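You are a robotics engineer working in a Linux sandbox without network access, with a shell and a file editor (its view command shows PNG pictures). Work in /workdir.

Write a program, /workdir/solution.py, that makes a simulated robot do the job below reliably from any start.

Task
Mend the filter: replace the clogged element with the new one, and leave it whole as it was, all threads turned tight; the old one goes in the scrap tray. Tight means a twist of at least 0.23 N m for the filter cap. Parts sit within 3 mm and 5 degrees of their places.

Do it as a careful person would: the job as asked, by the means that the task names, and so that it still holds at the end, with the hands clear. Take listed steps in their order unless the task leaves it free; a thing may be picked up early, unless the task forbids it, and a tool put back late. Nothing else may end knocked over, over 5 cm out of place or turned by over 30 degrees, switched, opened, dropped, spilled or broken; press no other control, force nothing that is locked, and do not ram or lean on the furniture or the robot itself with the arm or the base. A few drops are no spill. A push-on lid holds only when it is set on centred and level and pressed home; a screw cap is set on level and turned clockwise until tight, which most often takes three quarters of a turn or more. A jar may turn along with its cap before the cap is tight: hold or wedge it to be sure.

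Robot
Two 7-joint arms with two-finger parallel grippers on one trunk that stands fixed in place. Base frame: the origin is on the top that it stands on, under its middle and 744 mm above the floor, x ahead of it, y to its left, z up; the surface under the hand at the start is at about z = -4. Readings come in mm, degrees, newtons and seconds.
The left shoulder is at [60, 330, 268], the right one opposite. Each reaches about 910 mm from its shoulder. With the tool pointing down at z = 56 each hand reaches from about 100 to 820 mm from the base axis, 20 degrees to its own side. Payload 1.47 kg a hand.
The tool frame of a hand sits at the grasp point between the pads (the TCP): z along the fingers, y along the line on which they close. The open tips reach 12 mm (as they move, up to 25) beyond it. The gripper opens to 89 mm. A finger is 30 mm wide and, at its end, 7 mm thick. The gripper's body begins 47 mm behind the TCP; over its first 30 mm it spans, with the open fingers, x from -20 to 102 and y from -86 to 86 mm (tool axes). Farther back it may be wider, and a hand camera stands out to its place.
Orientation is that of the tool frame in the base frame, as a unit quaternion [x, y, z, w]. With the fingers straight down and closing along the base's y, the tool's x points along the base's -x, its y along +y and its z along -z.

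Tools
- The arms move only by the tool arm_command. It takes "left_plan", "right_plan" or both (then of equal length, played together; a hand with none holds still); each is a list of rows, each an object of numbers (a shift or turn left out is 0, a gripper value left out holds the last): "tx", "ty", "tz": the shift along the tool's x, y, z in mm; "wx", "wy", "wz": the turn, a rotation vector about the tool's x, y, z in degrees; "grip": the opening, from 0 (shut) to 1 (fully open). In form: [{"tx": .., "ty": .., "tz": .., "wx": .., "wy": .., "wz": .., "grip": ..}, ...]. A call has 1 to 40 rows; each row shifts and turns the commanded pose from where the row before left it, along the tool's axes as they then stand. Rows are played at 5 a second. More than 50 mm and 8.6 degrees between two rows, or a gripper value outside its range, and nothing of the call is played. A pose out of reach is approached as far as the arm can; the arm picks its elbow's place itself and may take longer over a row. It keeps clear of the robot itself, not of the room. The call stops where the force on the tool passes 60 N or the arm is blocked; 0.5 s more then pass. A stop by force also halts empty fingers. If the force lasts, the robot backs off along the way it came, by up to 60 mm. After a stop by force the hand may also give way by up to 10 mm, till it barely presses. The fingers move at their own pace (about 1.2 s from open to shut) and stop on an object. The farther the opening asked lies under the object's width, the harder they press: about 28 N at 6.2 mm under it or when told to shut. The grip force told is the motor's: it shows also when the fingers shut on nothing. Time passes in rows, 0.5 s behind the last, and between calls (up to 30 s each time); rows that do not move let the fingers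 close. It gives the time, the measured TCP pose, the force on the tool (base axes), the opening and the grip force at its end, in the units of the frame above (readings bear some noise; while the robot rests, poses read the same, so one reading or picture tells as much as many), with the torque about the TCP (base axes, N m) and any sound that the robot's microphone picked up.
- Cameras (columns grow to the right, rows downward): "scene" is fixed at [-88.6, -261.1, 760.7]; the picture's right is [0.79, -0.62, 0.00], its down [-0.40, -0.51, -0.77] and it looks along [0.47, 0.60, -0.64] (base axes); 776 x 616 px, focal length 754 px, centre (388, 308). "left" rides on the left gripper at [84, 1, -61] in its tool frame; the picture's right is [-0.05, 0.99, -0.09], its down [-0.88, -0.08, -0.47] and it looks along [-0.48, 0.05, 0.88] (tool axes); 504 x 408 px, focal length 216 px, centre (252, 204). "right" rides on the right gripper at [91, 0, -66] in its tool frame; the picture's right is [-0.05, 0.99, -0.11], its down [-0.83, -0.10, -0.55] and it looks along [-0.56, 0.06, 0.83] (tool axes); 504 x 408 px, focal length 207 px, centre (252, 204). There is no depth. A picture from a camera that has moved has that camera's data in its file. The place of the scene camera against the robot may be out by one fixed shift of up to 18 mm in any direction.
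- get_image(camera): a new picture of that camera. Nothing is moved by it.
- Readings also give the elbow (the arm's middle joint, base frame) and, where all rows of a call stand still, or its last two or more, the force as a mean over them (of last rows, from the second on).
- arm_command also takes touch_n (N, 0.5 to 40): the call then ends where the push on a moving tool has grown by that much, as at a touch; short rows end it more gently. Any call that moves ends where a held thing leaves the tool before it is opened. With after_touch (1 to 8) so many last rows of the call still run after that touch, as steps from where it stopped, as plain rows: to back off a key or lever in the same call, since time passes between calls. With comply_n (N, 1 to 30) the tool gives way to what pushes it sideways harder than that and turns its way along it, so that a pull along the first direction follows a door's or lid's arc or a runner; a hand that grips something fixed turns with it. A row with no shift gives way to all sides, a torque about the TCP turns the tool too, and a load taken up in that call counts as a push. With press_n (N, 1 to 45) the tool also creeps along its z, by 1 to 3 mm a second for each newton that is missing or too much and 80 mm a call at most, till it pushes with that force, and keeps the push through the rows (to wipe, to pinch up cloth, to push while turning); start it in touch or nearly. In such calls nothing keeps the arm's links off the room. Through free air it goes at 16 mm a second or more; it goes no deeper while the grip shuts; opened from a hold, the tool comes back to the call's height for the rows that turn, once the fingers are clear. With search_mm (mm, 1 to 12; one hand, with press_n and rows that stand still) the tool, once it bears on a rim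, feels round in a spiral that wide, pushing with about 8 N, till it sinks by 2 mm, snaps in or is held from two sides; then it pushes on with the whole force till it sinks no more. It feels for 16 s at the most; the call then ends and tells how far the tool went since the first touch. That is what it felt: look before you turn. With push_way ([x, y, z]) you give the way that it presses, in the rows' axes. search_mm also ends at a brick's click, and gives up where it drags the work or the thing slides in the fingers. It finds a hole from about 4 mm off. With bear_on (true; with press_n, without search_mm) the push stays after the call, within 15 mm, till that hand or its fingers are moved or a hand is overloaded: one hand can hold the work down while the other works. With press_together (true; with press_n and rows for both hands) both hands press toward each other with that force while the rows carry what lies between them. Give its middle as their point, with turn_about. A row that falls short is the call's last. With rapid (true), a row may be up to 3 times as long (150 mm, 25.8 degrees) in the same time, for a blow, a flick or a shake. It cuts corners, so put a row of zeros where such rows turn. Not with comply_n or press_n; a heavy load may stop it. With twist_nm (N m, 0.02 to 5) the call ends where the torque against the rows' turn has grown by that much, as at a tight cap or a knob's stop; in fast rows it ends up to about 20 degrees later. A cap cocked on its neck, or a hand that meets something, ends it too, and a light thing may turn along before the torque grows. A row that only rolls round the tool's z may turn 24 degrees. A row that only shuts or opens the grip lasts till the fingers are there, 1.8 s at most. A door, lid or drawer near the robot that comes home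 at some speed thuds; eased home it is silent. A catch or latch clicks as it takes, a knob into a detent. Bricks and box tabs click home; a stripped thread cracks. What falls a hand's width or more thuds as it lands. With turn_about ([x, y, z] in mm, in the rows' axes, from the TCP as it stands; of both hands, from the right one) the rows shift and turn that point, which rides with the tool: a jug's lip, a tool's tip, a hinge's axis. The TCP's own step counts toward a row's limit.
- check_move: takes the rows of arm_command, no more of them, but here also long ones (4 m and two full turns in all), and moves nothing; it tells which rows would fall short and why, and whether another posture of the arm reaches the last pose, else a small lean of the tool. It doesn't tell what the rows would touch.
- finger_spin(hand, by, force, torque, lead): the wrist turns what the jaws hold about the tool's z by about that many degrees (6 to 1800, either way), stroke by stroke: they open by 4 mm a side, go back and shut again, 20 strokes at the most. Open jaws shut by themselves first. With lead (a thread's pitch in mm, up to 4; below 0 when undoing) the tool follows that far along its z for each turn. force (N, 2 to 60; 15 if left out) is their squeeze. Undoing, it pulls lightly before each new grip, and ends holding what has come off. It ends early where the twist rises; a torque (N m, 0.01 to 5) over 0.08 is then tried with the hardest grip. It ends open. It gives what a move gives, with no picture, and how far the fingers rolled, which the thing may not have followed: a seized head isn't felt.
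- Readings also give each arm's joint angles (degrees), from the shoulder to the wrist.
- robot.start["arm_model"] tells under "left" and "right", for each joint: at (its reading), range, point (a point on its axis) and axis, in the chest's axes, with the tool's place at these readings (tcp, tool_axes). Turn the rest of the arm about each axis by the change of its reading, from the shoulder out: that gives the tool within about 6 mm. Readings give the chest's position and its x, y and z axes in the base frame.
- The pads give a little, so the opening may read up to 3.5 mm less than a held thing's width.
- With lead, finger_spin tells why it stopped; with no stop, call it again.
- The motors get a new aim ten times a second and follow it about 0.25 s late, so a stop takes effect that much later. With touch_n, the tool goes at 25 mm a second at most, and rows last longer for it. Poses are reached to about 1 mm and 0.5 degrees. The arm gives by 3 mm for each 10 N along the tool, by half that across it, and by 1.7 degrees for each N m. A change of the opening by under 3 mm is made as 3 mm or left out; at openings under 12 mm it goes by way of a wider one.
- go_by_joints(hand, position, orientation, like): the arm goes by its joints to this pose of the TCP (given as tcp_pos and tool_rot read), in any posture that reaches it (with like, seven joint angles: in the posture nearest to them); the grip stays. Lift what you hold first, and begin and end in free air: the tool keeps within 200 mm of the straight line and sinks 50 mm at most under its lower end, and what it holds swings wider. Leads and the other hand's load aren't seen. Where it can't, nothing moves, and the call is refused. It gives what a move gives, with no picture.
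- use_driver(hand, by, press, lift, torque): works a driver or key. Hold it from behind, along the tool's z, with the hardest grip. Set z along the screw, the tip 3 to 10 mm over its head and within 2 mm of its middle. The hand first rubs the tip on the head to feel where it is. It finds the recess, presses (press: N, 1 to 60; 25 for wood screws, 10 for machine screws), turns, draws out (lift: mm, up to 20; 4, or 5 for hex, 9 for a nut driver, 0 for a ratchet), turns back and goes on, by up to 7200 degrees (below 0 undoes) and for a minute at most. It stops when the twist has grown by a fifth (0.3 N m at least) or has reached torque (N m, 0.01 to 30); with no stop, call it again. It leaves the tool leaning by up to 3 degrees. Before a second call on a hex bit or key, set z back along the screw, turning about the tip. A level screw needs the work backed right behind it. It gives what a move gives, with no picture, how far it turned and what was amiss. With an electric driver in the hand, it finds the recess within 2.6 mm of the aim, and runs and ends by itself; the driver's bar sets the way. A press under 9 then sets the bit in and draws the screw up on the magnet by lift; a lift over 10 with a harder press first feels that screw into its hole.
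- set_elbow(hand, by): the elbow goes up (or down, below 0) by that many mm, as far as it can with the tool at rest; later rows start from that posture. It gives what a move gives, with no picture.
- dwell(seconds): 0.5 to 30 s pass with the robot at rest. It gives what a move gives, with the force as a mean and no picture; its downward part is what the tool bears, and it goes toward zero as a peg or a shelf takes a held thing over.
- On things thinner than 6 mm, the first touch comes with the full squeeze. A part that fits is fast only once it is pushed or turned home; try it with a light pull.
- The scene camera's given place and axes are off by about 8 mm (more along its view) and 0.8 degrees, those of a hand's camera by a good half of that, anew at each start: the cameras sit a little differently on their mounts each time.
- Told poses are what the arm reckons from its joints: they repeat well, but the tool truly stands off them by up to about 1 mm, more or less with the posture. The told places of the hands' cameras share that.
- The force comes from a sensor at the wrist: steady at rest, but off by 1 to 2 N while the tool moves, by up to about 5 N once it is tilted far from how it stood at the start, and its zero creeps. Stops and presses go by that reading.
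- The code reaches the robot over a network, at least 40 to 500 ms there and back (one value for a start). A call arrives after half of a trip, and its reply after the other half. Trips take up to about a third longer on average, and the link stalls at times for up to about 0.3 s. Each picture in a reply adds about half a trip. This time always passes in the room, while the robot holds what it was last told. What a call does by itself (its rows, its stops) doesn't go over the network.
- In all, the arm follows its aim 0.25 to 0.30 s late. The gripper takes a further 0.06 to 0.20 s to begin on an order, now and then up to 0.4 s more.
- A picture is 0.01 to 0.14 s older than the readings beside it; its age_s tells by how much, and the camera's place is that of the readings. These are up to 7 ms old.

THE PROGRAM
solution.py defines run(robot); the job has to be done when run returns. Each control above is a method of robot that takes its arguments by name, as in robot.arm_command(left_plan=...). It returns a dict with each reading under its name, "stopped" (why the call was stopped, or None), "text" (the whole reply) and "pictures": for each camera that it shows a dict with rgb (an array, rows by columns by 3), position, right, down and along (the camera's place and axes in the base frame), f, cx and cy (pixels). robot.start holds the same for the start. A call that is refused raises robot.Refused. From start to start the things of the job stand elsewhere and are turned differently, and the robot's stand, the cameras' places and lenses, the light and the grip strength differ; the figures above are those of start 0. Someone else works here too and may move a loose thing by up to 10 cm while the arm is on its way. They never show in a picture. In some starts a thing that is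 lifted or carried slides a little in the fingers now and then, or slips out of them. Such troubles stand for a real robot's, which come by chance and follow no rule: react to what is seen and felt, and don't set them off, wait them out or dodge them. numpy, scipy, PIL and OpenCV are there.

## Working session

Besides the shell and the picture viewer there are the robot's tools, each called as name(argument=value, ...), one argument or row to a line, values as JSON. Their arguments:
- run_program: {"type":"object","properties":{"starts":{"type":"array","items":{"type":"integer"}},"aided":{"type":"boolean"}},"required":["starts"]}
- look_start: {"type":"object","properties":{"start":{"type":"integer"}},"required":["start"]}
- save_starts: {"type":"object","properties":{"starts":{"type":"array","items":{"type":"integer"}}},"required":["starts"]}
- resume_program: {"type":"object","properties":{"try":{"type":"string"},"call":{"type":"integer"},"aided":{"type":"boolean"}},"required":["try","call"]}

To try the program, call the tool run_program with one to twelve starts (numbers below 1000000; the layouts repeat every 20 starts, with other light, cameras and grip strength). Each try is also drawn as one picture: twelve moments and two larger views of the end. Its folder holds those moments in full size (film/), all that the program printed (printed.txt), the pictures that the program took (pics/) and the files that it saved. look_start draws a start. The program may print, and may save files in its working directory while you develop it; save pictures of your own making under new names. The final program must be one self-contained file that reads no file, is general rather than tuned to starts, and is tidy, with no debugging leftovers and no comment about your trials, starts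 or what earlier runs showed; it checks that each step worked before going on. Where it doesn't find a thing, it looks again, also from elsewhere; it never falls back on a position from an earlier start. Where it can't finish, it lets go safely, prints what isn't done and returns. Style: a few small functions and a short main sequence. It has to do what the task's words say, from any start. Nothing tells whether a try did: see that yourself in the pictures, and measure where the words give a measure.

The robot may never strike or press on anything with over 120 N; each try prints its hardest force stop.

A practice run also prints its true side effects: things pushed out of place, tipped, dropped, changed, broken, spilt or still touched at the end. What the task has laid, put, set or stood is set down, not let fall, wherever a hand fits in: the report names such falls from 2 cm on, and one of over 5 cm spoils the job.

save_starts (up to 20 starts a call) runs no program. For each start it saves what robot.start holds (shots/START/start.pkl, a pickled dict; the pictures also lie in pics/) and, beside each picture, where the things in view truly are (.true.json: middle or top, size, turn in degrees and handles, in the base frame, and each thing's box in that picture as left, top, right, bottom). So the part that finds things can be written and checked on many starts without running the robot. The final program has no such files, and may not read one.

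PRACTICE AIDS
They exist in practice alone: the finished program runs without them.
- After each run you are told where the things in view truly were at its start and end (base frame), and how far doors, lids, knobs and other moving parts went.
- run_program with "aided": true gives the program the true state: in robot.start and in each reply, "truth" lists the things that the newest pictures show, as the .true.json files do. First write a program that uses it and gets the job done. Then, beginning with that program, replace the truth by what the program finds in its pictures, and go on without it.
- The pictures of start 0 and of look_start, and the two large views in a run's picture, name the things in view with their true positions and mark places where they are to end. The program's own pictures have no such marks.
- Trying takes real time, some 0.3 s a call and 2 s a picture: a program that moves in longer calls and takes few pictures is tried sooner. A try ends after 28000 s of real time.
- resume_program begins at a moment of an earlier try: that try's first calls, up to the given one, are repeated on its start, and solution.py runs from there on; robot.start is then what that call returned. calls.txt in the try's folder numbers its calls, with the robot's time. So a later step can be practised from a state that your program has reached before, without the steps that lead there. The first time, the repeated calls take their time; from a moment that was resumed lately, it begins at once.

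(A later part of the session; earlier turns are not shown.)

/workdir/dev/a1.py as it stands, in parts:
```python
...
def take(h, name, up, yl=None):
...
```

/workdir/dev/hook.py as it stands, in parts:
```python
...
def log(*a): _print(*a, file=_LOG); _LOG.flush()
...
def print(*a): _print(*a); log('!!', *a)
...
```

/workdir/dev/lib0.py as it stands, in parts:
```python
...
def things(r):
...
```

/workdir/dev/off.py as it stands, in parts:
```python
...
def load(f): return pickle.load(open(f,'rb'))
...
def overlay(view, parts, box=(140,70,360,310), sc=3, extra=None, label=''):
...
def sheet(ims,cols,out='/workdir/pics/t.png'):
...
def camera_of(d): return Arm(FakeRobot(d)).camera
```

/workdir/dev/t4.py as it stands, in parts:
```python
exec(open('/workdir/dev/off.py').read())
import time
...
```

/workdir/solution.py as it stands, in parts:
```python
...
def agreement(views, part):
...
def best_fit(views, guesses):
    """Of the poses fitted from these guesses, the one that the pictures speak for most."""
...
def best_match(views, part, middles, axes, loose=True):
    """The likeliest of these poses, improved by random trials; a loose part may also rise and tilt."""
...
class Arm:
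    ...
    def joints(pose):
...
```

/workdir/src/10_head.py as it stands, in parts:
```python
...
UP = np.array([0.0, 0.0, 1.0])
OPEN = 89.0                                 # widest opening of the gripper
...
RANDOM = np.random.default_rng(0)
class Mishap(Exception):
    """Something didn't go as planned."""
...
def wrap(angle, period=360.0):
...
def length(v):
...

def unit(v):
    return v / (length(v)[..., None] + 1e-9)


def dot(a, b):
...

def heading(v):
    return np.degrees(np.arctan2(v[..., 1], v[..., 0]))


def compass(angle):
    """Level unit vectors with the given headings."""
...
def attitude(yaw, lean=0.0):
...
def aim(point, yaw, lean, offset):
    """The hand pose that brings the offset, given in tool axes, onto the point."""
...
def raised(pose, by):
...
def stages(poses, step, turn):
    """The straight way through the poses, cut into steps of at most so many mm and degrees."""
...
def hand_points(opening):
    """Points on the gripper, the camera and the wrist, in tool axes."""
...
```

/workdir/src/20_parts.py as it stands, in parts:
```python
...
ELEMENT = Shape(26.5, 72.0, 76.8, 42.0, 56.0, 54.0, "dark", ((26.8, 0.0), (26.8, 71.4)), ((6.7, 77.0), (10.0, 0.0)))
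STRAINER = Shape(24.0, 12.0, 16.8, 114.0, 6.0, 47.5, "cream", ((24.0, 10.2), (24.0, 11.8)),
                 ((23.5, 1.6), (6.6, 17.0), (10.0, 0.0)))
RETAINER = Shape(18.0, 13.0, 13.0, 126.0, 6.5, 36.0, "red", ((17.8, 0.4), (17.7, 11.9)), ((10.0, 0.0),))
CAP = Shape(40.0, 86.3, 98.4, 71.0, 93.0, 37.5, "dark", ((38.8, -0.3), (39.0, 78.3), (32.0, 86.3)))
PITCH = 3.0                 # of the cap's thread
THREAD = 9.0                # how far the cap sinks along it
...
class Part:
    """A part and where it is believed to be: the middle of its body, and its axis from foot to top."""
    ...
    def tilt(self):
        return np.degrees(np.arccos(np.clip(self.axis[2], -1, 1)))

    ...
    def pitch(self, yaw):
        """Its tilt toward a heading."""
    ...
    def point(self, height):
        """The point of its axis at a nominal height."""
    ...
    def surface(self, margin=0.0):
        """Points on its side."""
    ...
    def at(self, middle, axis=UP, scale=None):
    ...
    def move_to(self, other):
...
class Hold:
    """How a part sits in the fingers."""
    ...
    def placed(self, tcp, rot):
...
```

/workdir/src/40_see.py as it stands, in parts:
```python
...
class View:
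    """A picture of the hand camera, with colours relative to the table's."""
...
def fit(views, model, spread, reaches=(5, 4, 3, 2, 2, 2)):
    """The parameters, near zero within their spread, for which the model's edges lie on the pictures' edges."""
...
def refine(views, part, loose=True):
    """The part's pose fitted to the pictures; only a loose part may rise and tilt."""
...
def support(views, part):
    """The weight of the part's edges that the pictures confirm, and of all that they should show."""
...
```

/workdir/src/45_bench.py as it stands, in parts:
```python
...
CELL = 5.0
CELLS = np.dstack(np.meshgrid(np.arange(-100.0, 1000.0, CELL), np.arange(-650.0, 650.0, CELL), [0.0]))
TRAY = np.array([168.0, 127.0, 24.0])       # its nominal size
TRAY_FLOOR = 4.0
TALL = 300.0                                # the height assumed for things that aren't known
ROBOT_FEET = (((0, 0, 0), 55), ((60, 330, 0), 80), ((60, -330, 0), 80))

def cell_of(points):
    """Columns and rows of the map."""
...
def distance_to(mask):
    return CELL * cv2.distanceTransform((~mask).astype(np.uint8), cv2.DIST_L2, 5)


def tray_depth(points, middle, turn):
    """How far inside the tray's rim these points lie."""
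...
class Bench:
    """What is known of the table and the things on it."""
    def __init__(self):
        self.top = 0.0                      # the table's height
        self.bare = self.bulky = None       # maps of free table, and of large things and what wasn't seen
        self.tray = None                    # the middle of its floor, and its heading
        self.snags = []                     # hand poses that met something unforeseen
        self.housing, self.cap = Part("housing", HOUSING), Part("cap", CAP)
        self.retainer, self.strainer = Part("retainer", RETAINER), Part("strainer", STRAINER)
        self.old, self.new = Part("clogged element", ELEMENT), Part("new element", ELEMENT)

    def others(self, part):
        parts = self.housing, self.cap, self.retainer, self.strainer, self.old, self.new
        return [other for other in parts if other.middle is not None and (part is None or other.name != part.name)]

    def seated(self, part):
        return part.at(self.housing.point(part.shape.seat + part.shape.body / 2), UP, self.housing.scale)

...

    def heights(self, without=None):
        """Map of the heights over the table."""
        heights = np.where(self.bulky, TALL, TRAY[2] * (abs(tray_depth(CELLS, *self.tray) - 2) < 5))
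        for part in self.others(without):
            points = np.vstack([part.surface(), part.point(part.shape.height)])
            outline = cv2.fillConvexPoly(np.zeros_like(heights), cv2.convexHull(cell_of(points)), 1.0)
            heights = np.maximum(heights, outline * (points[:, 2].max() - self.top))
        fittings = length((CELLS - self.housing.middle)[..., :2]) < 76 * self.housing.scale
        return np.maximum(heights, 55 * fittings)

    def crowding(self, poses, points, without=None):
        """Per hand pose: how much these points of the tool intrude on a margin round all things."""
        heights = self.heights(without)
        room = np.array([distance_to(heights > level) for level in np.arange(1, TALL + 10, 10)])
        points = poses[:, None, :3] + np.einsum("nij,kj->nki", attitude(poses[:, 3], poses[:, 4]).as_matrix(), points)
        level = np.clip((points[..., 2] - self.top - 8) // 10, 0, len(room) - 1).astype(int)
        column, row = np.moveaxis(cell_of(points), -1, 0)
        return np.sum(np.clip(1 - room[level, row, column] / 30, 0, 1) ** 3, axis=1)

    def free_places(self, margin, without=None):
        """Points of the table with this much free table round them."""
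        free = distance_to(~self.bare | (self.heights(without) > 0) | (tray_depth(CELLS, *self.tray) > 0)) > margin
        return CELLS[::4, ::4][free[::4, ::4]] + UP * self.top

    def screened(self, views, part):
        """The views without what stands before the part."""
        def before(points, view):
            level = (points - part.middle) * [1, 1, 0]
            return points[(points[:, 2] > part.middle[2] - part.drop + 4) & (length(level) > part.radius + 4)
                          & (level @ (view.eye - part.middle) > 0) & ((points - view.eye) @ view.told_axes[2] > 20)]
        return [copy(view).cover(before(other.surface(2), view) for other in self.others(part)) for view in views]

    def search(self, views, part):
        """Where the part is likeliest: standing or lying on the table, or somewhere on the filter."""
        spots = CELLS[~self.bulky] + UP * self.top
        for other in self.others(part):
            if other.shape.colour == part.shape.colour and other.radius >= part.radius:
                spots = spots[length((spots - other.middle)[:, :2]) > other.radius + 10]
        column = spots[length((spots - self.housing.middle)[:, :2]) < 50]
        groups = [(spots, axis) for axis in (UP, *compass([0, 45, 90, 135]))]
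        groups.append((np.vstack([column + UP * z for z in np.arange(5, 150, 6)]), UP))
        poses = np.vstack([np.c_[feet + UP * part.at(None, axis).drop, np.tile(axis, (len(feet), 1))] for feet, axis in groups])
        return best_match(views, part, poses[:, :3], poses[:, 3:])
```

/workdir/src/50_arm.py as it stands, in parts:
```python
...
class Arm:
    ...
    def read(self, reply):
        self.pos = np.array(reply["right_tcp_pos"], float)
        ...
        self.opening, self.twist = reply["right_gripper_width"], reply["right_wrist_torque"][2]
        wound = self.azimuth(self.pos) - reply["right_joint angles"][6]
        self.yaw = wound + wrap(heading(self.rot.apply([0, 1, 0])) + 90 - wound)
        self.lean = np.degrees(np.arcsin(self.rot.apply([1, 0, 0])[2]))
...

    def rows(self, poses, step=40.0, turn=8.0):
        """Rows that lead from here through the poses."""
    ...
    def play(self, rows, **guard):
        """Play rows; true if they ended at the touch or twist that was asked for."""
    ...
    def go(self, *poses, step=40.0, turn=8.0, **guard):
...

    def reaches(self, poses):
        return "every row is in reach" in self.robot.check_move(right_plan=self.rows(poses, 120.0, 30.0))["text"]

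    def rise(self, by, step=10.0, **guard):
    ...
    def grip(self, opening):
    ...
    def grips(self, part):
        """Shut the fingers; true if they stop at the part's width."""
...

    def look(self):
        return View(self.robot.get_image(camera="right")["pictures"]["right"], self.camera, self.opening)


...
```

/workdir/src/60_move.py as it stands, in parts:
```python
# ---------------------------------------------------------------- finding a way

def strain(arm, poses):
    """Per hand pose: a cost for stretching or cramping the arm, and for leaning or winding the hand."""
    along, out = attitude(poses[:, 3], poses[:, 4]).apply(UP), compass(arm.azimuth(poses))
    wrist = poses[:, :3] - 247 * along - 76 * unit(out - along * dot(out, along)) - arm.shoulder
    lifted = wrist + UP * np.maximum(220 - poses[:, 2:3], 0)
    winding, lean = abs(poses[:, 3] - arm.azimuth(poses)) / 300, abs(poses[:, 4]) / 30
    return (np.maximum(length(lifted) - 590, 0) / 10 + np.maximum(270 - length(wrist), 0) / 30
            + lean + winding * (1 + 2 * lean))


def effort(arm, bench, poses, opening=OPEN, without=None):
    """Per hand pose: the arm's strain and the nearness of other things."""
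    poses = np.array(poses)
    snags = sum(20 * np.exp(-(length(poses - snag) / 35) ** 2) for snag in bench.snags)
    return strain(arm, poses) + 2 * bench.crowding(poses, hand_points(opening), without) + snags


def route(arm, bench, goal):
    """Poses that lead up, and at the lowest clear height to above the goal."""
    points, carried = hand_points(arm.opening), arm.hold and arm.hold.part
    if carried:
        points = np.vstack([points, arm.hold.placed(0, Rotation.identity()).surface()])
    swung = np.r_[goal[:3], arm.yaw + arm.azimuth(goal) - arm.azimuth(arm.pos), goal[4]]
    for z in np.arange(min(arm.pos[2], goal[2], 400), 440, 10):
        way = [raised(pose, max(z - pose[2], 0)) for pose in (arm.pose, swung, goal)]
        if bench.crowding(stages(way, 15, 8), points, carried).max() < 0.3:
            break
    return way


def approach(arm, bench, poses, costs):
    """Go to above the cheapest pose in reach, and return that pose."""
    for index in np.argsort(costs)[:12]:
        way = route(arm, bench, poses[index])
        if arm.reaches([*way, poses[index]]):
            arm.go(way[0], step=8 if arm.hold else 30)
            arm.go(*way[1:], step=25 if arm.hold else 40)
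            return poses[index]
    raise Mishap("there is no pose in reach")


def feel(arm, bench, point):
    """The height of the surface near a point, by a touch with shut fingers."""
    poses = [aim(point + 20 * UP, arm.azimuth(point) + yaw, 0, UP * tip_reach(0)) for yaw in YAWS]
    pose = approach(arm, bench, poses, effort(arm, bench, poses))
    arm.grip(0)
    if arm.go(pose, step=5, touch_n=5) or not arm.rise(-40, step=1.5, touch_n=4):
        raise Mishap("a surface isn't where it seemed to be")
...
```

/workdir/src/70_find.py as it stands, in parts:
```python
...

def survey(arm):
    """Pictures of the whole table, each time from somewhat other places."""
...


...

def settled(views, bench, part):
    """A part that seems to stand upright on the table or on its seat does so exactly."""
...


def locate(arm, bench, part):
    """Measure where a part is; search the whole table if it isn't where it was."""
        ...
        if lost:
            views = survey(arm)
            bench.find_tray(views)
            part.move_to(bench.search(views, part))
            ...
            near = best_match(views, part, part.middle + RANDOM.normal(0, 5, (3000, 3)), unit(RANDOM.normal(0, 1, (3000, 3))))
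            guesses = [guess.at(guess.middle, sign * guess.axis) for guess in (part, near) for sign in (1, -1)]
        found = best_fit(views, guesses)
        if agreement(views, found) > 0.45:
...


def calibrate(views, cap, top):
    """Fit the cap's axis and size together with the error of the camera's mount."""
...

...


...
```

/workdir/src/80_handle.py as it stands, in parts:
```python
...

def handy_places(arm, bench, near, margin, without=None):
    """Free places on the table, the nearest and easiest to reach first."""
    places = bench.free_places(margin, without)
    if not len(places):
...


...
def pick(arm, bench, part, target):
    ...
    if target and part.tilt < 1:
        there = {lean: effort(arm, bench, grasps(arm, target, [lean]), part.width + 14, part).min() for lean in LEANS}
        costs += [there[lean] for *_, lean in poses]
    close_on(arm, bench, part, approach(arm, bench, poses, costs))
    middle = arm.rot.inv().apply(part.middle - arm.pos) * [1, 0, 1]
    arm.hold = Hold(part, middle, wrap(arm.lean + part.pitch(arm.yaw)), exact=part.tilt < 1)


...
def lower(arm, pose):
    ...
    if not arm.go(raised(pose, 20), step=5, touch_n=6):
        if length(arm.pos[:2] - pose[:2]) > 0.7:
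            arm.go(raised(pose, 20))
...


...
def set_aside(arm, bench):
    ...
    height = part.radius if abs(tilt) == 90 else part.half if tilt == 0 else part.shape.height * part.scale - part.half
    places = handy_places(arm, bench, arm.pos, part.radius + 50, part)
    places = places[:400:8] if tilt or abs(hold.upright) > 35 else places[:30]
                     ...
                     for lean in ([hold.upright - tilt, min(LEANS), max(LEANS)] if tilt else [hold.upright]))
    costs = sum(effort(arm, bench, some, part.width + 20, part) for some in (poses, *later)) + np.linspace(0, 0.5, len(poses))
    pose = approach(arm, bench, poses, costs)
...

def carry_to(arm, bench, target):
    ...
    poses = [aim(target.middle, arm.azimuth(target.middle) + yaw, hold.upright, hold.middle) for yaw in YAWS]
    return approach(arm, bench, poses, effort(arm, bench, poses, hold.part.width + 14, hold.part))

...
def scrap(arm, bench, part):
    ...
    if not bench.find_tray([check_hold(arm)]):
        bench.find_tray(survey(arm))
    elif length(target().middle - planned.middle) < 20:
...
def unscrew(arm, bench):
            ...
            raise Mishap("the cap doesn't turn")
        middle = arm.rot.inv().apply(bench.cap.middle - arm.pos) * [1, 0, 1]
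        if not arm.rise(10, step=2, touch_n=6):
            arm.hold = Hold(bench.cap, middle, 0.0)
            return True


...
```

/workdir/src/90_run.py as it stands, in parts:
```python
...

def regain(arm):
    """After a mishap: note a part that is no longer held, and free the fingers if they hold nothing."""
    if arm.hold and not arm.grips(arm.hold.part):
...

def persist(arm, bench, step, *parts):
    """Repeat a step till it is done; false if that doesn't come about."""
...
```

```bash
cd /workdir && grep -m1 -B22 'no pose' runs/012_start2/log.txt | sed -E 's/ F \[.*\] Tz.* j / /; s/right hand would fall short//' | cut -c1-230; python dev/pk.py pics/t.png 3 1.2 80 60 420 340 '012_start2/1[5-6]*inspect'
```

```text
164 park.locate.inspect PIC
## agree persist.park.locate retainer foot [ 389.3  -371.17    7.94] tilt 178.0 s 1.049 A 0.80 | true ([390.0, -371.0], [-6.0, 8.0], 180)
## located retainer foot [ 389.3  -371.17    7.94] tilt 178.0 s 1.049 | true ([390.0, -371.0], [-6.0, 8.0], 180)
165 pick.approach.reaches CHECK every row is in reach
166 park.pick.approach t 278.7 [391.2, -370.2, 91.2] [-87, -64, 78, 149, 67, 74, 71]  
167 park.pick.approach t 283.3 [387.5, -370.6, 25.4] [-115, -50, 106, 131, 47, 74, -37]  
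168 pick.close_on.grip t 284.8 [387.4, -370.6, 25.3] [-115, -50, 106, 131, 47, 74, -37]  
169 park.pick.close_on t 286.5 [392.4, -371.4, 41.8] [-114, -50, 103, 130, 45, 76, -37]  
170 park.pick.close_on t 288.8 [387.6, -370.7, 25.2] [-114, -51, 105, 131, 47, 74, -38]  
171 close_on.grips.grip t 290.8 [387.8, -370.7, 25.2] [-114, -51, 105, 131, 47, 74, -37]  
172 set_aside.approach.reaches CHECK : row 4, 5, 6 (row 4: joint 5 at its end (1 is at the shoulder); short by 8.0 mm and 8.0 degrees; another posture of the arm reaches the last pose)
173 set_aside.approach.reaches CHECK : row 4, 5, 6 (row 4: joint 5 at its end (1 is at the shoulder); short by 9.0 mm and 8.0 degrees; another posture of the arm reaches the last pose)
174 set_aside.approach.reaches CHECK : row 4, 5 (row 4: joint 5 at its end (1 is at the shoulder); short by 9.0 mm and 8.0 degrees; another posture of the arm reaches the last pose)
175 set_aside.approach.reaches CHECK : row 4, 5 (row 4: joint 5 at its end (1 is at the shoulder); short by 11.0 mm and 7.0 degrees; another posture of the arm reaches the last pose)
176 set_aside.approach.reaches CHECK : row 4, 5, 6 (row 4: joint 5 at its end (1 is at the shoulder); short by 10.0 mm and 9.0 degrees; another posture of the arm reaches the last pose)
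177 set_aside.approach.reaches CHECK : row 4, 5, 6, 7 (row 4: joint 5 at its end (1 is at the shoulder); short by 7.0 mm and 8.0 degrees; another posture of the arm reaches the last pose)
178 set_aside.approach.reaches CHECK : row 4, 5, 6 (row 4: joint 5 at its end (1 is at the shoulder); short by 10.0 mm and 11.0 degrees; another posture of the arm reaches the last pose)
179 set_aside.approach.reaches CHECK : row 4, 5 (row 4: joint 5 at its end (1 is at the shoulder); short by 8.0 mm and 8.0 degrees; another posture of the arm reaches the last pose)
180 set_aside.approach.reaches CHECK : row 5, 6 (row 5: joint 5 at its end (1 is at the shoulder); short by 10.0 mm and 9.0 degrees; another posture of the arm reaches the last pose)
181 set_aside.approach.reaches CHECK : row 4, 5, 6 (row 4: joint 5 at its end (1 is at the shoulder); short by 4.0 mm and 12.0 degrees; another posture of the arm reaches the last pose)
182 set_aside.approach.reaches CHECK : row 4, 5, 6 (row 4: joint 5 at its end (1 is at the shoulder); short by 11.0 mm and 7.0 degrees; another posture of the arm reaches the last pose)
183 set_aside.approach.reaches CHECK : row 4, 5, 6 (row 4: joint 5 at its end (1 is at the shoulder); short by 9.0 mm and 9.0 degrees; another posture of the arm reaches the last pose)
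!! Trying again: there is no pose in reach
```

View /workdir/pics/t.png

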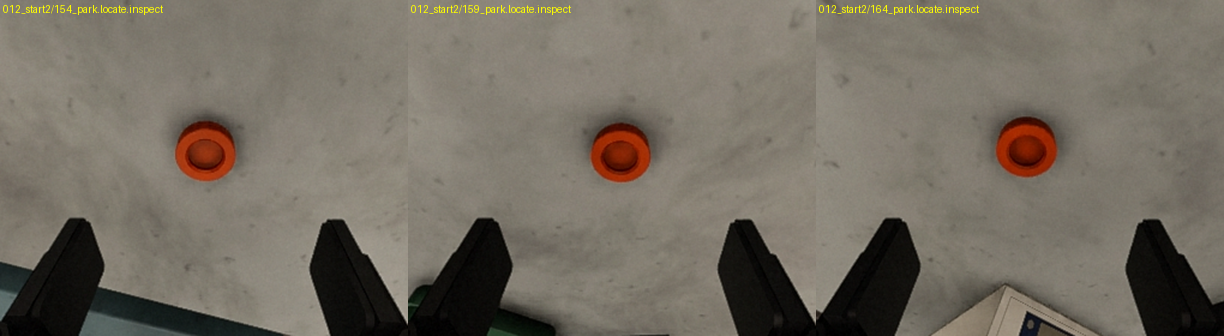

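```bash
cd /workdir && cat > dev/t7.py <<'E'
exec(open('/workdir/dev/off.py').read())
d='/workdir/runs/012_start2'
cam=camera_of(d); ps=[load(f) for f in sorted(glob.glob(d+'/*.pkl'))]
View(ps[0],cam,89); cam.error=np.array([-0.49,0.09,1.14,0.25,0.01,0.31])
views=[View(p,cam,p['width']) for p in ps[-3:]]
from dataclasses import replace
p=Part('retainer',RETAINER,np.array([389.3,-371.2,1.2]),-UP,1.049)
p=refine(views,p); print(p.middle,p.tilt,support(views,p),support(views,refine(views,p.at(p.middle,UP))))
q=fit(views,lambda x: Part('r',replace(RETAINER,rings=((10+x[0],0.),)),p.middle+x[1:],-UP,1.049),[2,2,2,2]); print(q.shape.rings,q.middle,support(views,q))
sheet([overlay(v,[q],(200,160,300,260),4) for v in views],3)
E
python dev/t7.py
```

```text
[ 389.44 -370.95    1.12] 178.2077505597603 (np.float64(217.80540964165044), np.float64(270.0)) (np.float64(170.78235471846196), np.float64(180.0))
((np.float64(11.826252132920994), 0.0),) [ 389.5  -370.86    1.23] (np.float64(243.20686537936822), np.float64(270.0))
```

View /workdir/pics/t.png

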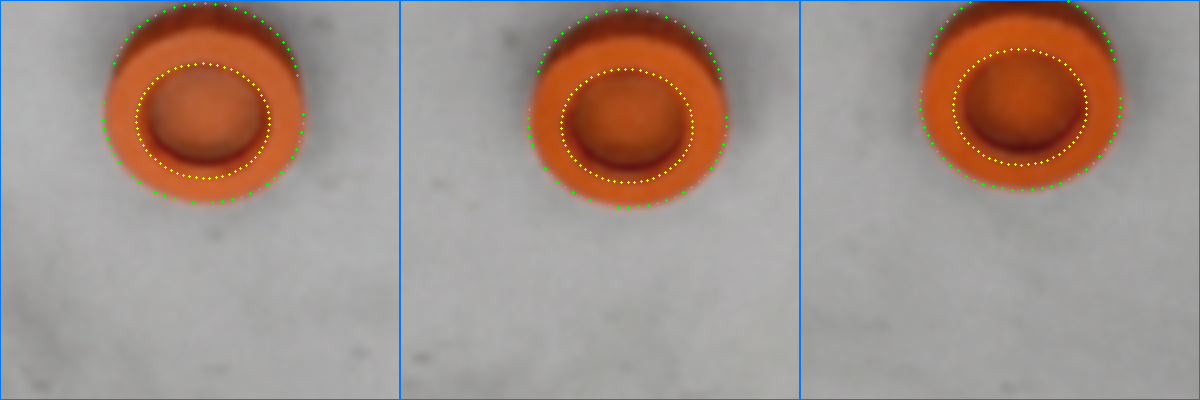

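```bash
cd /workdir && python - <<'E'
import re
def sub(f,a,b,n=1):
    s=open('src/'+f).read(); assert s.count(a)>=1,(f,a); open('src/'+f,'w').write(s.replace(a,b))
def between(f,a,b,new):
    s=open('src/'+f).read(); i=s.index(a); j=s.index(b,i) if b else len(s); open('src/'+f,'w').write(s[:i]+new+s[j:])
open('dev/ed.py','w').write('''def sub(f,a,b):
    s=open('src/'+f).read(); assert s.count(a)>=1,(f,a); open('src/'+f,'w').write(s.replace(a,b))
def between(f,a,b,new):
    s=open('src/'+f).read(); i=s.index(a); j=s.index(b,i) if b else len(s); open('src/'+f,'w').write(s[:i]+new+s[j:])
''')
sub('20_parts.py','(17.7, 11.9)), ((10.0, 0.0),))','(17.7, 11.9)), ((11.3, 0.0),))')
f='45_bench.py'
sub(f,"    return CELL * cv2.distanceTransform((~mask).astype(np.uint8), cv2.DIST_L2, 5)","    return CELL * cv2.distanceTransform((~mask).astype(np.uint8), cv2.DIST_L2, 5).clip(0, 1000)")
sub(f,"ROBOT_FEET = (((0, 0, 0), 55), ((60, 330, 0), 80), ((60, -330, 0), 80))","LOOSE = 120.0                               # more than the height of any loose part\nROBOT_FEET = (((0, 0, 0), 60), ((60, 330, 0), 85), ((60, -330, 0), 85))")
between(f,"    def others(self","    def seated",'''    def others(self, part=None):
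        """The parts that aren't in the hand, without the given one."""
        parts = self.housing, self.cap, self.retainer, self.strainer, self.old, self.new
        return [other for other in parts if other.middle is not None and other is not part]

''')
between(f,"    def heights(self","    def screened",'''    def heights(self, without=None):
        """Map of the heights over the table; a part is left out together with those that it is stacked on."""
        heights = np.where(self.bulky, TALL, TRAY[2] * (abs(tray_depth(CELLS, *self.tray) - 2) < 5))
        for part in self.others():
            if part is self.housing:
                heights = np.maximum(heights, FITTINGS[1] * (apart(CELLS, part.middle) < FITTINGS[0] * part.scale))
            if without is None or apart(part.middle, without.middle) > 8:
                points = np.vstack([part.surface(), part.point(part.shape.height)])
                outline = cv2.fillConvexPoly(np.zeros_like(heights), cv2.convexHull(cell_of(points)), 1.0)
                heights = np.maximum(heights, outline * (points[:, 2].max() - self.top))
        return heights

    def clearance(self, without=None):
        """A function that tells how far points of the tool are, at each hand pose, from things as high as they."""
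        heights = self.heights(without)
        room = np.array([distance_to(heights > level) for level in np.arange(1, TALL + 10, 10)])

        def measure(poses, points):
            points = poses[:, None, :3] + np.einsum("nij,kj->nki", attitude(*poses.T[3:]).as_matrix(), points)
            level = np.clip((points[..., 2] - self.top - 8) // 10, 0, len(room) - 1).astype(int)
            column, row = np.moveaxis(cell_of(points), -1, 0)
            return room[level, row, column]
        return measure

    def free_places(self, margin):
        """Points of the table with this much free table round them."""
        free = distance_to(~self.bare | (self.heights() > 0) | (tray_depth(CELLS, *self.tray) > 0)) > margin
        return CELLS[::4, ::4][free[::4, ::4]] + UP * self.top

''')
sub(f,"        self.bare = self.bulky = None       # maps of free table, and of large things and what wasn't seen\n        self.tray = None                    # the middle of its floor, and its heading\n",
"        self.bare = np.zeros(CELLS.shape[:2], bool)\n        self.bulky = ~self.bare             # large things, and what wasn't seen\n        self.tray = np.zeros(3), 0.0        # the middle of its floor, and its heading\n")
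sub(f,"length((spots - other.middle)[:, :2])","apart(spots, other.middle)")
sub(f,"length((spots - self.housing.middle)[:, :2])","apart(spots, self.housing.middle)")
sub(f,"TRAY = np.array([168.0, 127.0, 24.0])","TRAY = np.array([163.0, 128.0, 24.0])")
sub('10_head.py',"def unit(v):",'def apart(a, b):\n    """Distance as seen from above."""\n    return length((a - b)[..., :2])\n\n\ndef unit(v):')
sub('10_head.py',"def heading(v):",'def angle_between(a, b):\n    return np.degrees(np.arccos(np.clip(dot(a, b)[..., 0], -1, 1)))\n\n\ndef heading(v):')
sub('20_parts.py',"        return np.degrees(np.arccos(np.clip(self.axis[2], -1, 1)))","        return angle_between(self.axis, UP)")
sub('20_parts.py',"PITCH = 3.0 ","FITTINGS = (76.0, 55.0)     # how far out and how high the housing's hose fittings reach\nPITCH = 3.0 ")

f='50_arm.py'
sub(f,'''        wound = self.azimuth(self.pos) - reply["right_joint angles"][6]
''','''        self.joints = reply["right_joint angles"]
        wound = self.azimuth(self.pos) - self.joints[4] - self.joints[6]
''')
sub(f,"    def reaches(self",'''    def unwind(self, pose):
        """Go by the joints to a pose with the hand upright, and with the elbow over the line from the shoulder."""
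        like = [self.azimuth(pose), -15, 0, 110, 0, 85, self.azimuth(pose) - pose[3]]
        self.read(self.robot.go_by_joints(hand="right", position=pose[:3].tolist(), like=[float(a) for a in like],
                                          orientation=attitude(pose[3]).as_quat().tolist()))

    def reaches(self''')

f='60_move.py'
between(f,"def strain","def feel",'''def strain(arm, poses):
    """Per hand pose: a cost for stretching or cramping the arm, for winding the wrist and for leaning the hand."""
    rot = attitude(*poses.T[3:])
    tool = rot.apply(UP)
    flange = poses[:, :3] - HAND * tool - arm.shoulder
    hinge = level = compass(heading(flange) + 90)
    for _ in range(2):
        wrist = flange + WRIST * unit(np.cross(hinge, tool))
        span = length(wrist)
        bend = np.arccos(np.clip((span ** 2 + FOREARM ** 2 - UPPER_ARM ** 2) / (2 * FOREARM * span), -1, 1))
        dip = (bend + CRANK - np.arcsin(wrist[:, 2] / span))[:, None]
        hinge = unit(np.cross(compass(heading(wrist)) * np.cos(dip) - UP * np.sin(dip), tool))
    roll, spin = angle_between(hinge, level), angle_between(hinge, rot.apply([0, -1, 0]))
    stretch = length(wrist + UP * np.maximum(220 - poses[:, 2:3], 0))
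    return (np.maximum(stretch - 590, 0) / 10 + (200 / span) ** 2
            + (roll / 130) ** 4 + (spin / 150) ** 4 + spin / 500 + abs(poses[:, 4]) / 25)


def effort(arm, bench, poses, opening=OPEN, without=None):
    """Per hand pose: the arm's strain and the nearness of other things."""
    poses = np.array(poses)
    nearness = np.clip(1 - bench.clearance(without)(poses, hand_points(opening)) / 30, 0, 1)
    snags = sum(20 * np.exp(-(length(poses - snag) / 35) ** 2) for snag in bench.snags)
    return strain(arm, poses) + 2 * np.sum(nearness ** 3, axis=1) + snags


def route(arm, bench, goal):
    """Poses that lead up, and at the lowest clear height to the goal or to above it."""
    points, clearance = hand_points(arm.opening), bench.clearance()
    if arm.hold:
        points = np.vstack([points, arm.hold.placed(0, Rotation.identity()).surface()])
    lowest = bench.top + LOOSE - min(attitude(0, lean).apply(points)[:, 2].min() for lean in (arm.lean, goal[4]))
    for z in np.arange(lowest, 450, 10):
        way = [raised(pose, max(z - pose[2], 0)) for pose in (arm.pose, goal)]
        if clearance(raised(stages(way, 15, 8), -6), points).min() > 15:
            break
    return way


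def recentre(arm, bench, yaw=0.0):
    """Bring the arm into an easy posture, high over the table."""
    home = np.r_[HOME, arm.azimuth(HOME) + yaw, 0]
    arm.play(arm.rows(route(arm, bench, home), step=25))
    arm.unwind(home)


def approach(arm, bench, poses, costs, gap=25.0):
    """Go to above the cheapest pose in reach, and return that pose."""
    poses = np.array(poses)
    for awkward in (abs(arm.joints[2]) > 40 and not arm.hold, True):
        if awkward:
            recentre(arm, bench)
        left = np.array(costs, float)
        for _ in poses[:12]:
            pose = poses[left.argmin()]
            way = route(arm, bench, raised(pose, gap))
            if arm.reaches([*way, pose]):
                arm.go(way[0], step=8 if arm.hold else 30)
                arm.go(way[1], step=25 if arm.hold else 40)
                return pose
            left += 100 / (1 + length((poses - pose) * [1, 1, 1, 3, 3]))
    raise Mishap("there is no pose in reach")


''')
sub(f,"# ---------------------------------------------------------------- finding a way\n",'''# ---------------------------------------------------------------- finding a way

UPPER_ARM, FOREARM, WRIST, HAND = 298.0, 351.0, 76.0, 247.0
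CRANK = np.radians(12.7)                    # of the forearm
HOME = np.array([310.0, -20.0, 350.0])

''')
sub(f,"effort(arm, bench, poses))\n    arm.grip(0)","effort(arm, bench, poses), gap=0)\n    arm.grip(0)")
sub(f,"arm.rise(-40, step=1.5","arm.rise(-55, step=1.5")

f='70_find.py'
between(f,"def survey","def settled",'''def survey(arm, bench):
    """Pictures of the whole table, each time from somewhat other places."""
    recentre(arm, bench, 130)
    arm.grip(OPEN)
    views = []
    for place in ((300, 160, 390), (330, 0, 400), (330, -190, 400), (480, -150, 400)):
        place = place + RANDOM.uniform(-20, 20, 3) * [1, 1, 0]
        arm.go(np.r_[place, arm.azimuth(place) + 130, 12 + RANDOM.uniform(-5, 5)])
        views.append(arm.look())
    return views


def inspect(arm, bench, part):
    """Close pictures of a part from up to three sides."""
    views, azimuth = [], arm.azimuth(part.middle)
    height = max(part.drop + 80, bench.top + LOOSE + 20 - part.middle[2])
    choices = np.array(list(product((0, -20, 20, -40, 40), (0, -15, 15, -30, 30, 45), (0, 40, 80, 140))))
    for side in np.copysign(120, arm.yaw - arm.azimuth(arm.pos)) * np.array([1, 0, -1]):
        poses = [aim(part.middle, azimuth + side + turn, lean, UP * (height + back) / np.cos(np.radians(lean)))
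                 for turn, lean, back in choices]
        costs = effort(arm, bench, poses) + abs(choices) @ [0.03, 0, 0.02]
        if costs.min() < 8 or not side:
            approach(arm, bench, poses, costs, gap=0)
            arm.grip(OPEN)
            views.append(arm.look())
    return views


''')
between(f,"def locate","def calibrate",'''def recognise(views, part):
    """The part's pose in close pictures: as believed, or else any pose near there."""
    near = best_match(views, part, part.middle + RANDOM.normal(0, 6, (3000, 3)), unit(RANDOM.normal(0, 1, (3000, 3))))
    return best_fit(views, [guess.at(guess.middle, sign * guess.axis) for guess in (part, near) for sign in (1, -1)])


def locate(arm, bench, part):
    """Measure where a part is. If it isn't where it was, search round there and then the whole table."""
    for widely in (False, True, False, True, True, False):
        views = inspect(arm, bench, part)
        screened = bench.screened(views, part)
        found = recognise(screened, part)
        if agreement(screened, found) > 0.5:
            return part.move_to(settled(screened, bench, found))
        part.move_to(bench.search(survey(arm, bench) if widely else views, part))
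    raise Mishap(f"the {part.name} isn't to be found")


''')
sub(f,"    views = survey(arm)\n    bench.chart","    views = survey(arm, bench)\n    bench.chart")

f='80_handle.py'
sub(f,"def handy_places(arm, bench, near, margin, without=None):","def handy_places(arm, bench, near, margin):")
sub(f,"bench.free_places(margin, without)","bench.free_places(margin)")
sub(f,"part.radius + 50, part)","part.radius + 50)")
sub(f,"part.width + 14, part).min()","part.width + 14, target).min()")
sub(f,"hold.part.width + 14, hold.part))","hold.part.width + 14, target))")
sub(f,"survey(arm))","survey(arm, bench))")
sub(f,'''    middle = arm.rot.inv().apply(part.middle - arm.pos) * [1, 0, 1]
    arm.hold = Hold(part, middle, wrap(arm.lean + part.pitch(arm.yaw)), exact=part.tilt < 1)
''','''    arm.take(part)
''')
sub(f,'''        middle = arm.rot.inv().apply(bench.cap.middle - arm.pos) * [1, 0, 1]
        if not arm.rise(10, step=2, touch_n=6):
            arm.hold = Hold(bench.cap, middle, 0.0)
''','''        if not arm.rise(10, step=2, touch_n=6):
            bench.cap.middle = bench.cap.middle + 10 * UP
            arm.take(bench.cap)
''')
sub(f,"length(arm.pos[:2] - pose[:2])","apart(arm.pose, pose)")
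sub('50_arm.py',"    def look(self)",'''    def take(self, part):
        """Note that the part is in the fingers now."""
        middle = self.rot.inv().apply(part.middle - self.pos) * [1, 0, 1]
        self.hold = Hold(part, middle, wrap(self.lean + part.pitch(self.yaw)), exact=part.tilt < 1)
        part.middle = None

    def look(self)''')
f='90_run.py'
between(f,"def regain","def persist",'''def regain(arm, bench):
    """After a mishap: expect a lost part under the hand, and free the fingers if they hold nothing."""
    if arm.hold and not arm.grips(arm.hold.part):
        part, arm.hold = arm.hold.part, None
        on_table = part.at(np.r_[arm.pos[:2], bench.top + part.half])
        part.move_to(on_table if apart(arm.pos, bench.housing.middle) > 60 else bench.seated(part))
    if not arm.hold:
        arm.grip(arm.opening + 14)


''')
sub(f,"            regain(arm)\n","            regain(arm, bench)\n")
E
cat src/*.py dev/hook.py > solution.py && python -c "import solution"; rm -f log.txt
cat > dev/t8.py <<'E'
# flip margins on recorded inspect triples
exec(open('/workdir/dev/off.py').read())
import re
SH={'cap':CAP,'retainer':RETAINER,'strainer':STRAINER,'clogged element':ELEMENT,'new element':ELEMENT}
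def arr(s): return np.array(s.split(),float)
def triples(d):
    cam=camera_of(d); fs=sorted(glob.glob(d+'/*.pkl'),key=lambda f:int(f.split('/')[-1].split('_')[0])); View(load(fs[0]),cam,89); pend=[]; b=Bench()
    byn={int(f.split('/')[-1].split('_')[0]):f for f in fs}
    for l in open(d+'/log.txt'):
        if l.startswith('## stock cap'):
            cam.error=arr(re.search(r'cam \[(.*?)\]',l)[1]); b.top=float(re.search(r'top (\S+)',l)[1]); s=float(re.search(r' s (\S+)',l)[1])
            b.housing.move_to(b.housing.at(np.r_[arr(re.search(r'foot \[(.*?)\]',l)[1])[:2],b.top+36*s],UP,s))
        if 'inspect PIC' in l: pend.append(int(l.split()[0]))
        m=re.match(r'## agree \S+locate (.*) foot \[(.*?)\]',l)
        if m:
            ps=[load(byn[n]) for n in pend]; n=pend[0]; pend=[]
            o=[o for k,o in ps[-1]['truth'].items() if m[1] in k][0]
            part=Part(m[1],SH[m[1]],None,UP,s); part.middle=np.array(o['centre'],float)-UP*(part.shape.height-part.shape.body)*s/2*np.cos(np.radians(o['tilt']))
            yield n,b,part,o,b.screened([View(p,cam,p['width']) for p in ps],part)
if __name__=='__main__':
  for d in sorted(glob.glob('/workdir/runs/'+sys.argv[1]+'*')):
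    for n,b,part,o,views in triples(d):
        if 5<o['tilt']<175: continue
        r=[refine(views,part.at(part.middle,s*UP)) for s in (1,-1)]
        print(d[-7:],n,part.name,o['tilt'],np.round([np.dot(support(views,p),[1,-.35]) for p in r]),np.array([agreement(views,p) for p in r]))
E
python dev/t8.py 012
```

```text
_start0 99 cap 0 [145. 143.] [0.93 0.92]
_start0 114 retainer 0 [112.  82.] [0.97 0.65]
_start0 145 retainer 0 [109.  80.] [0.95 0.64]
_start0 160 strainer 0 [149.  34.] [0.83 0.46]
_start0 193 strainer 0 [164.  26.] [0.88 0.43]
_start0 208 clogged element 0 [110.  89.] [0.81 0.71]
_start0 240 clogged element 0 [142. 104.] [0.75 0.64]
_start0 255 new element 0 [201. 163.] [0.92 0.81]
start12 134 cap 0 [167. 168.] [0.93 0.93]
start12 149 retainer 0 [111.  81.] [0.97 0.65]
start12 181 retainer 0 [109.  79.] [0.96 0.64]
start12 196 strainer 0 [170.  36.] [0.9  0.47]
start12 229 strainer 0 [160.  43.] [0.87 0.49]
start12 244 clogged element 0 [108.  95.] [0.81 0.73]
start12 275 clogged element 0 [144. 121.] [0.76 0.69]
_start2 99 cap 0 [146. 147.] [0.86 0.86]
_start2 114 retainer 0 [111.  80.] [0.97 0.65]
_start2 154 retainer 180 [108. 132.] [0.95 0.84]
start33 98 cap 0 [144. 148.] [0.85 0.87]
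start33 113 retainer 0 [108.  77.] [0.95 0.63]
start33 146 retainer 0 [109.  77.] [0.96 0.64]
start33 161 strainer 0 [161.  35.] [0.88 0.47]
start33 193 strainer 0 [172.  34.] [0.91 0.46]
start33 208 clogged element 0 [100.  72.] [0.79 0.65]
```

```bash
cd /workdir && python - <<'E'
exec(open('dev/ed.py').read())
sub('70_find.py',"    return best_fit(views, [guess.at(guess.middle, sign * guess.axis) for guess in (part, near) for sign in (1, -1)])",
"""    guesses = [guess.at(guess.middle, sign * guess.axis) for guess in (part, near) for sign in (1, -1)]
    return best_fit(views, [guess for guess in guesses if guess.shape is not CAP or guess.tilt < 135])""")
E
cat src/*.py dev/hook.py > solution.py && python -c "import solution"; rm -f log.txt
```

```text
(no output)
```

run_program(
  starts=[0,2,12,33],
  aided=true,
)

```text
start 0: the program ran to its end; ended at 143 s after 85 calls; force stops 0; side effects: diesel lid is still touched; picture: runs/014_start0/film.png
truly, at the start (base frame, mm): new element middle [270.0, 303.0, 32.0], turned -62.0 degrees; filter cap middle [290.0, 160.0, 103.0], turned 177.0 degrees; diesel scrap top [379.0, 22.0, 0.0], turned -79.0 degrees; scrap tray middle [379.0, 22.0, 8.0], turned -79.0 degrees; leaflet middle [578.0, 256.0, 121.0], turned -94.0 degrees
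truly, at the end (base frame, mm): new element middle [270.0, 303.0, 32.0], turned -62.0 degrees; filter cap middle [291.0, 160.0, 121.0], turned 58.0 degrees; diesel scrap top [379.0, 22.0, 0.0], turned -79.0 degrees; scrap tray middle [379.0, 22.0, 8.0], turned -79.0 degrees; leaflet middle [578.0, 256.0, 121.0], turned -94.0 degrees
CRASH TypeError("unsupported operand type(s) for -: 'float' and 'NoneType'")

start 2: the program ran to its end; ended at 147 s after 83 calls; force stops 0; side effects: diesel lid is still touched; picture: runs/014_start2/film.png
truly, at the start (base frame, mm): new element middle [248.0, 217.0, 35.0], turned -62.0 degrees; filter cap middle [240.0, 88.0, 114.0], turned 160.0 degrees; diesel scrap top [170.0, -172.0, -2.0], turned -129.0 degrees; leaflet middle [549.0, -45.0, 122.0], turned -79.0 degrees
truly, at the end (base frame, mm): new element middle [248.0, 217.0, 35.0], turned -62.0 degrees; filter cap middle [241.0, 89.0, 132.0], turned 40.0 degrees; diesel scrap top [170.0, -172.0, -2.0], turned -129.0 degrees; scrap tray middle [170.0, -172.0, 6.0], turned -129.0 degrees; leaflet middle [549.0, -45.0, 122.0], turned -79.0 degrees
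CRASH TypeError("unsupported operand type(s) for -: 'float' and 'NoneType'")

start 12: the program ran to its end; ended at 144 s after 88 calls; force stops 0; side effects: diesel lid is still touched; picture: runs/014_start12/film.png
truly, at the start (base frame, mm): new element middle [237.0, 343.0, 30.0], turned 118.0 degrees; filter cap middle [250.0, 160.0, 99.0], turned -79.0 degrees; diesel scrap top [140.0, 42.0, -3.0], turned -77.0 degrees; leaflet middle [526.0, 207.0, 133.0], turned -64.0 degrees
truly, at the end (base frame, mm): new element middle [237.0, 343.0, 30.0], turned 118.0 degrees; filter cap middle [251.0, 160.0, 118.0], turned 41.0 degrees; diesel scrap top [140.0, 42.0, -3.0], turned -77.0 degrees; scrap tray middle [140.0, 42.0, 5.0], turned -77.0 degrees; leaflet middle [526.0, 207.0, 133.0], turned -64.0 degrees
CRASH TypeError("unsupported operand type(s) for -: 'float' and 'NoneType'")

start 33: the program ran to its end; ended at 153 s after 83 calls; force stops 0; side effects: diesel lid is still touched; picture: runs/014_start33/film.png
truly, at the start (base frame, mm): new element middle [178.0, 124.0, 38.0], turned 15.0 degrees; filter cap middle [243.0, 20.0, 113.0], turned 31.0 degrees; diesel scrap top [118.0, -168.0, 3.0], turned -94.0 degrees; leaflet middle [523.0, 116.0, 130.0], turned -107.0 degrees
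truly, at the end (base frame, mm): new element middle [178.0, 124.0, 38.0], turned 15.0 degrees; filter cap middle [243.0, 20.0, 131.0], turned -89.0 degrees; diesel scrap top [118.0, -168.0, 3.0], turned -94.0 degrees; scrap tray middle [118.0, -168.0, 12.0], turned -94.0 degrees; leaflet middle [523.0, 116.0, 130.0], turned -107.0 degrees
CRASH TypeError("unsupported operand type(s) for -: 'float' and 'NoneType'")
```

```bash
cd /workdir && tail -14 runs/014_start0/log.txt | cut -c1-200
```

```text
                ~~~~~~^^^^^^^^^^^^^^^^^^^^^^^^^^^^^^^^^^^^^^^^^
  File "solution.py", line 665, in effort
    nearness = np.clip(1 - bench.clearance(without)(poses, hand_points(opening)) / 30, 0, 1)
                           ~~~~~~~~~~~~~~~^^^^^^^^^
  File "solution.py", line 507, in clearance
    heights = self.heights(without)
  File "solution.py", line 499, in heights
    if without is None or apart(part.middle, without.middle) > 8:
                          ~~~~~^^^^^^^^^^^^^^^^^^^^^^^^^^^^^
  File "solution.py", line 37, in apart
    return length((a - b)[..., :2])
                   ~~^~~
TypeError: unsupported operand type(s) for -: 'float' and 'NoneType'
```

```bash
cd /workdir && python - <<'E'
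exec(open('dev/ed.py').read())
sub('80_handle.py',"effort(arm, bench, some, part.width + 20, part)","effort(arm, bench, some, part.width + 20)")
E
cat > dev/mk.sh <<'E'
cd /workdir; cat src/*.py dev/hook.py "$@" > solution.py && python -c "import solution"; rm -f log.txt; python -m pyflakes solution.py 2>/dev/null | head; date
E
bash dev/mk.sh; rm -rf runs/014_*
```

```text
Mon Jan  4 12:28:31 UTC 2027
```

run_program(
  starts=[2,12],
  aided=true,
)

```text
start 2: the program ran to its end; ended at 832 s after 514 calls; force stops 0; side effects: none; picture: runs/015_start2/film.png
truly, at the start (base frame, mm): new element middle [248.0, 217.0, 35.0], turned -62.0 degrees; filter cap middle [240.0, 88.0, 114.0], turned 160.0 degrees; diesel scrap top [170.0, -172.0, -2.0], turned -129.0 degrees; leaflet middle [549.0, -45.0, 122.0], turned -79.0 degrees
truly, at the end (base frame, mm): new element middle [241.0, 89.0, 79.0], turned -67.0 degrees; filter cap middle [240.0, 88.0, 112.0], turned 96.0 degrees; clogged element middle [169.0, -175.0, 39.0], turned -103.0 degrees; diesel scrap top [170.0, -172.0, -2.0], turned -129.0 degrees; leaflet middle [549.0, -45.0, 122.0], turned -79.0 degrees; scrap tray middle [170.0, -172.0, 6.0], turned -129.0 degrees
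Trying again: stopped in row 6 (right hand): the held thing left the tool; the commanded pose is now the measured one
The filter is mended.

start 12: the program ran to its end; ended at 846 s after 499 calls; force stops 0; side effects: none; picture: runs/015_start12/film.png
truly, at the start (base frame, mm): new element middle [237.0, 343.0, 30.0], turned 118.0 degrees; filter cap middle [250.0, 160.0, 99.0], turned -79.0 degrees; diesel scrap top [140.0, 42.0, -3.0], turned -77.0 degrees; leaflet middle [526.0, 207.0, 133.0], turned -64.0 degrees
truly, at the end (base frame, mm): new element middle [250.0, 160.0, 69.0], turned 96.0 degrees; filter cap middle [250.0, 160.0, 99.0], turned 152.0 degrees; clogged element middle [140.0, 41.0, 34.0], turned -114.0 degrees; diesel scrap top [140.0, 42.0, -3.0], turned -77.0 degrees; scrap tray middle [140.0, 42.0, 5.0], turned -77.0 degrees; leaflet middle [526.0, 207.0, 133.0], turned -64.0 degrees
Trying again: the arm fell short
The filter is mended.
```

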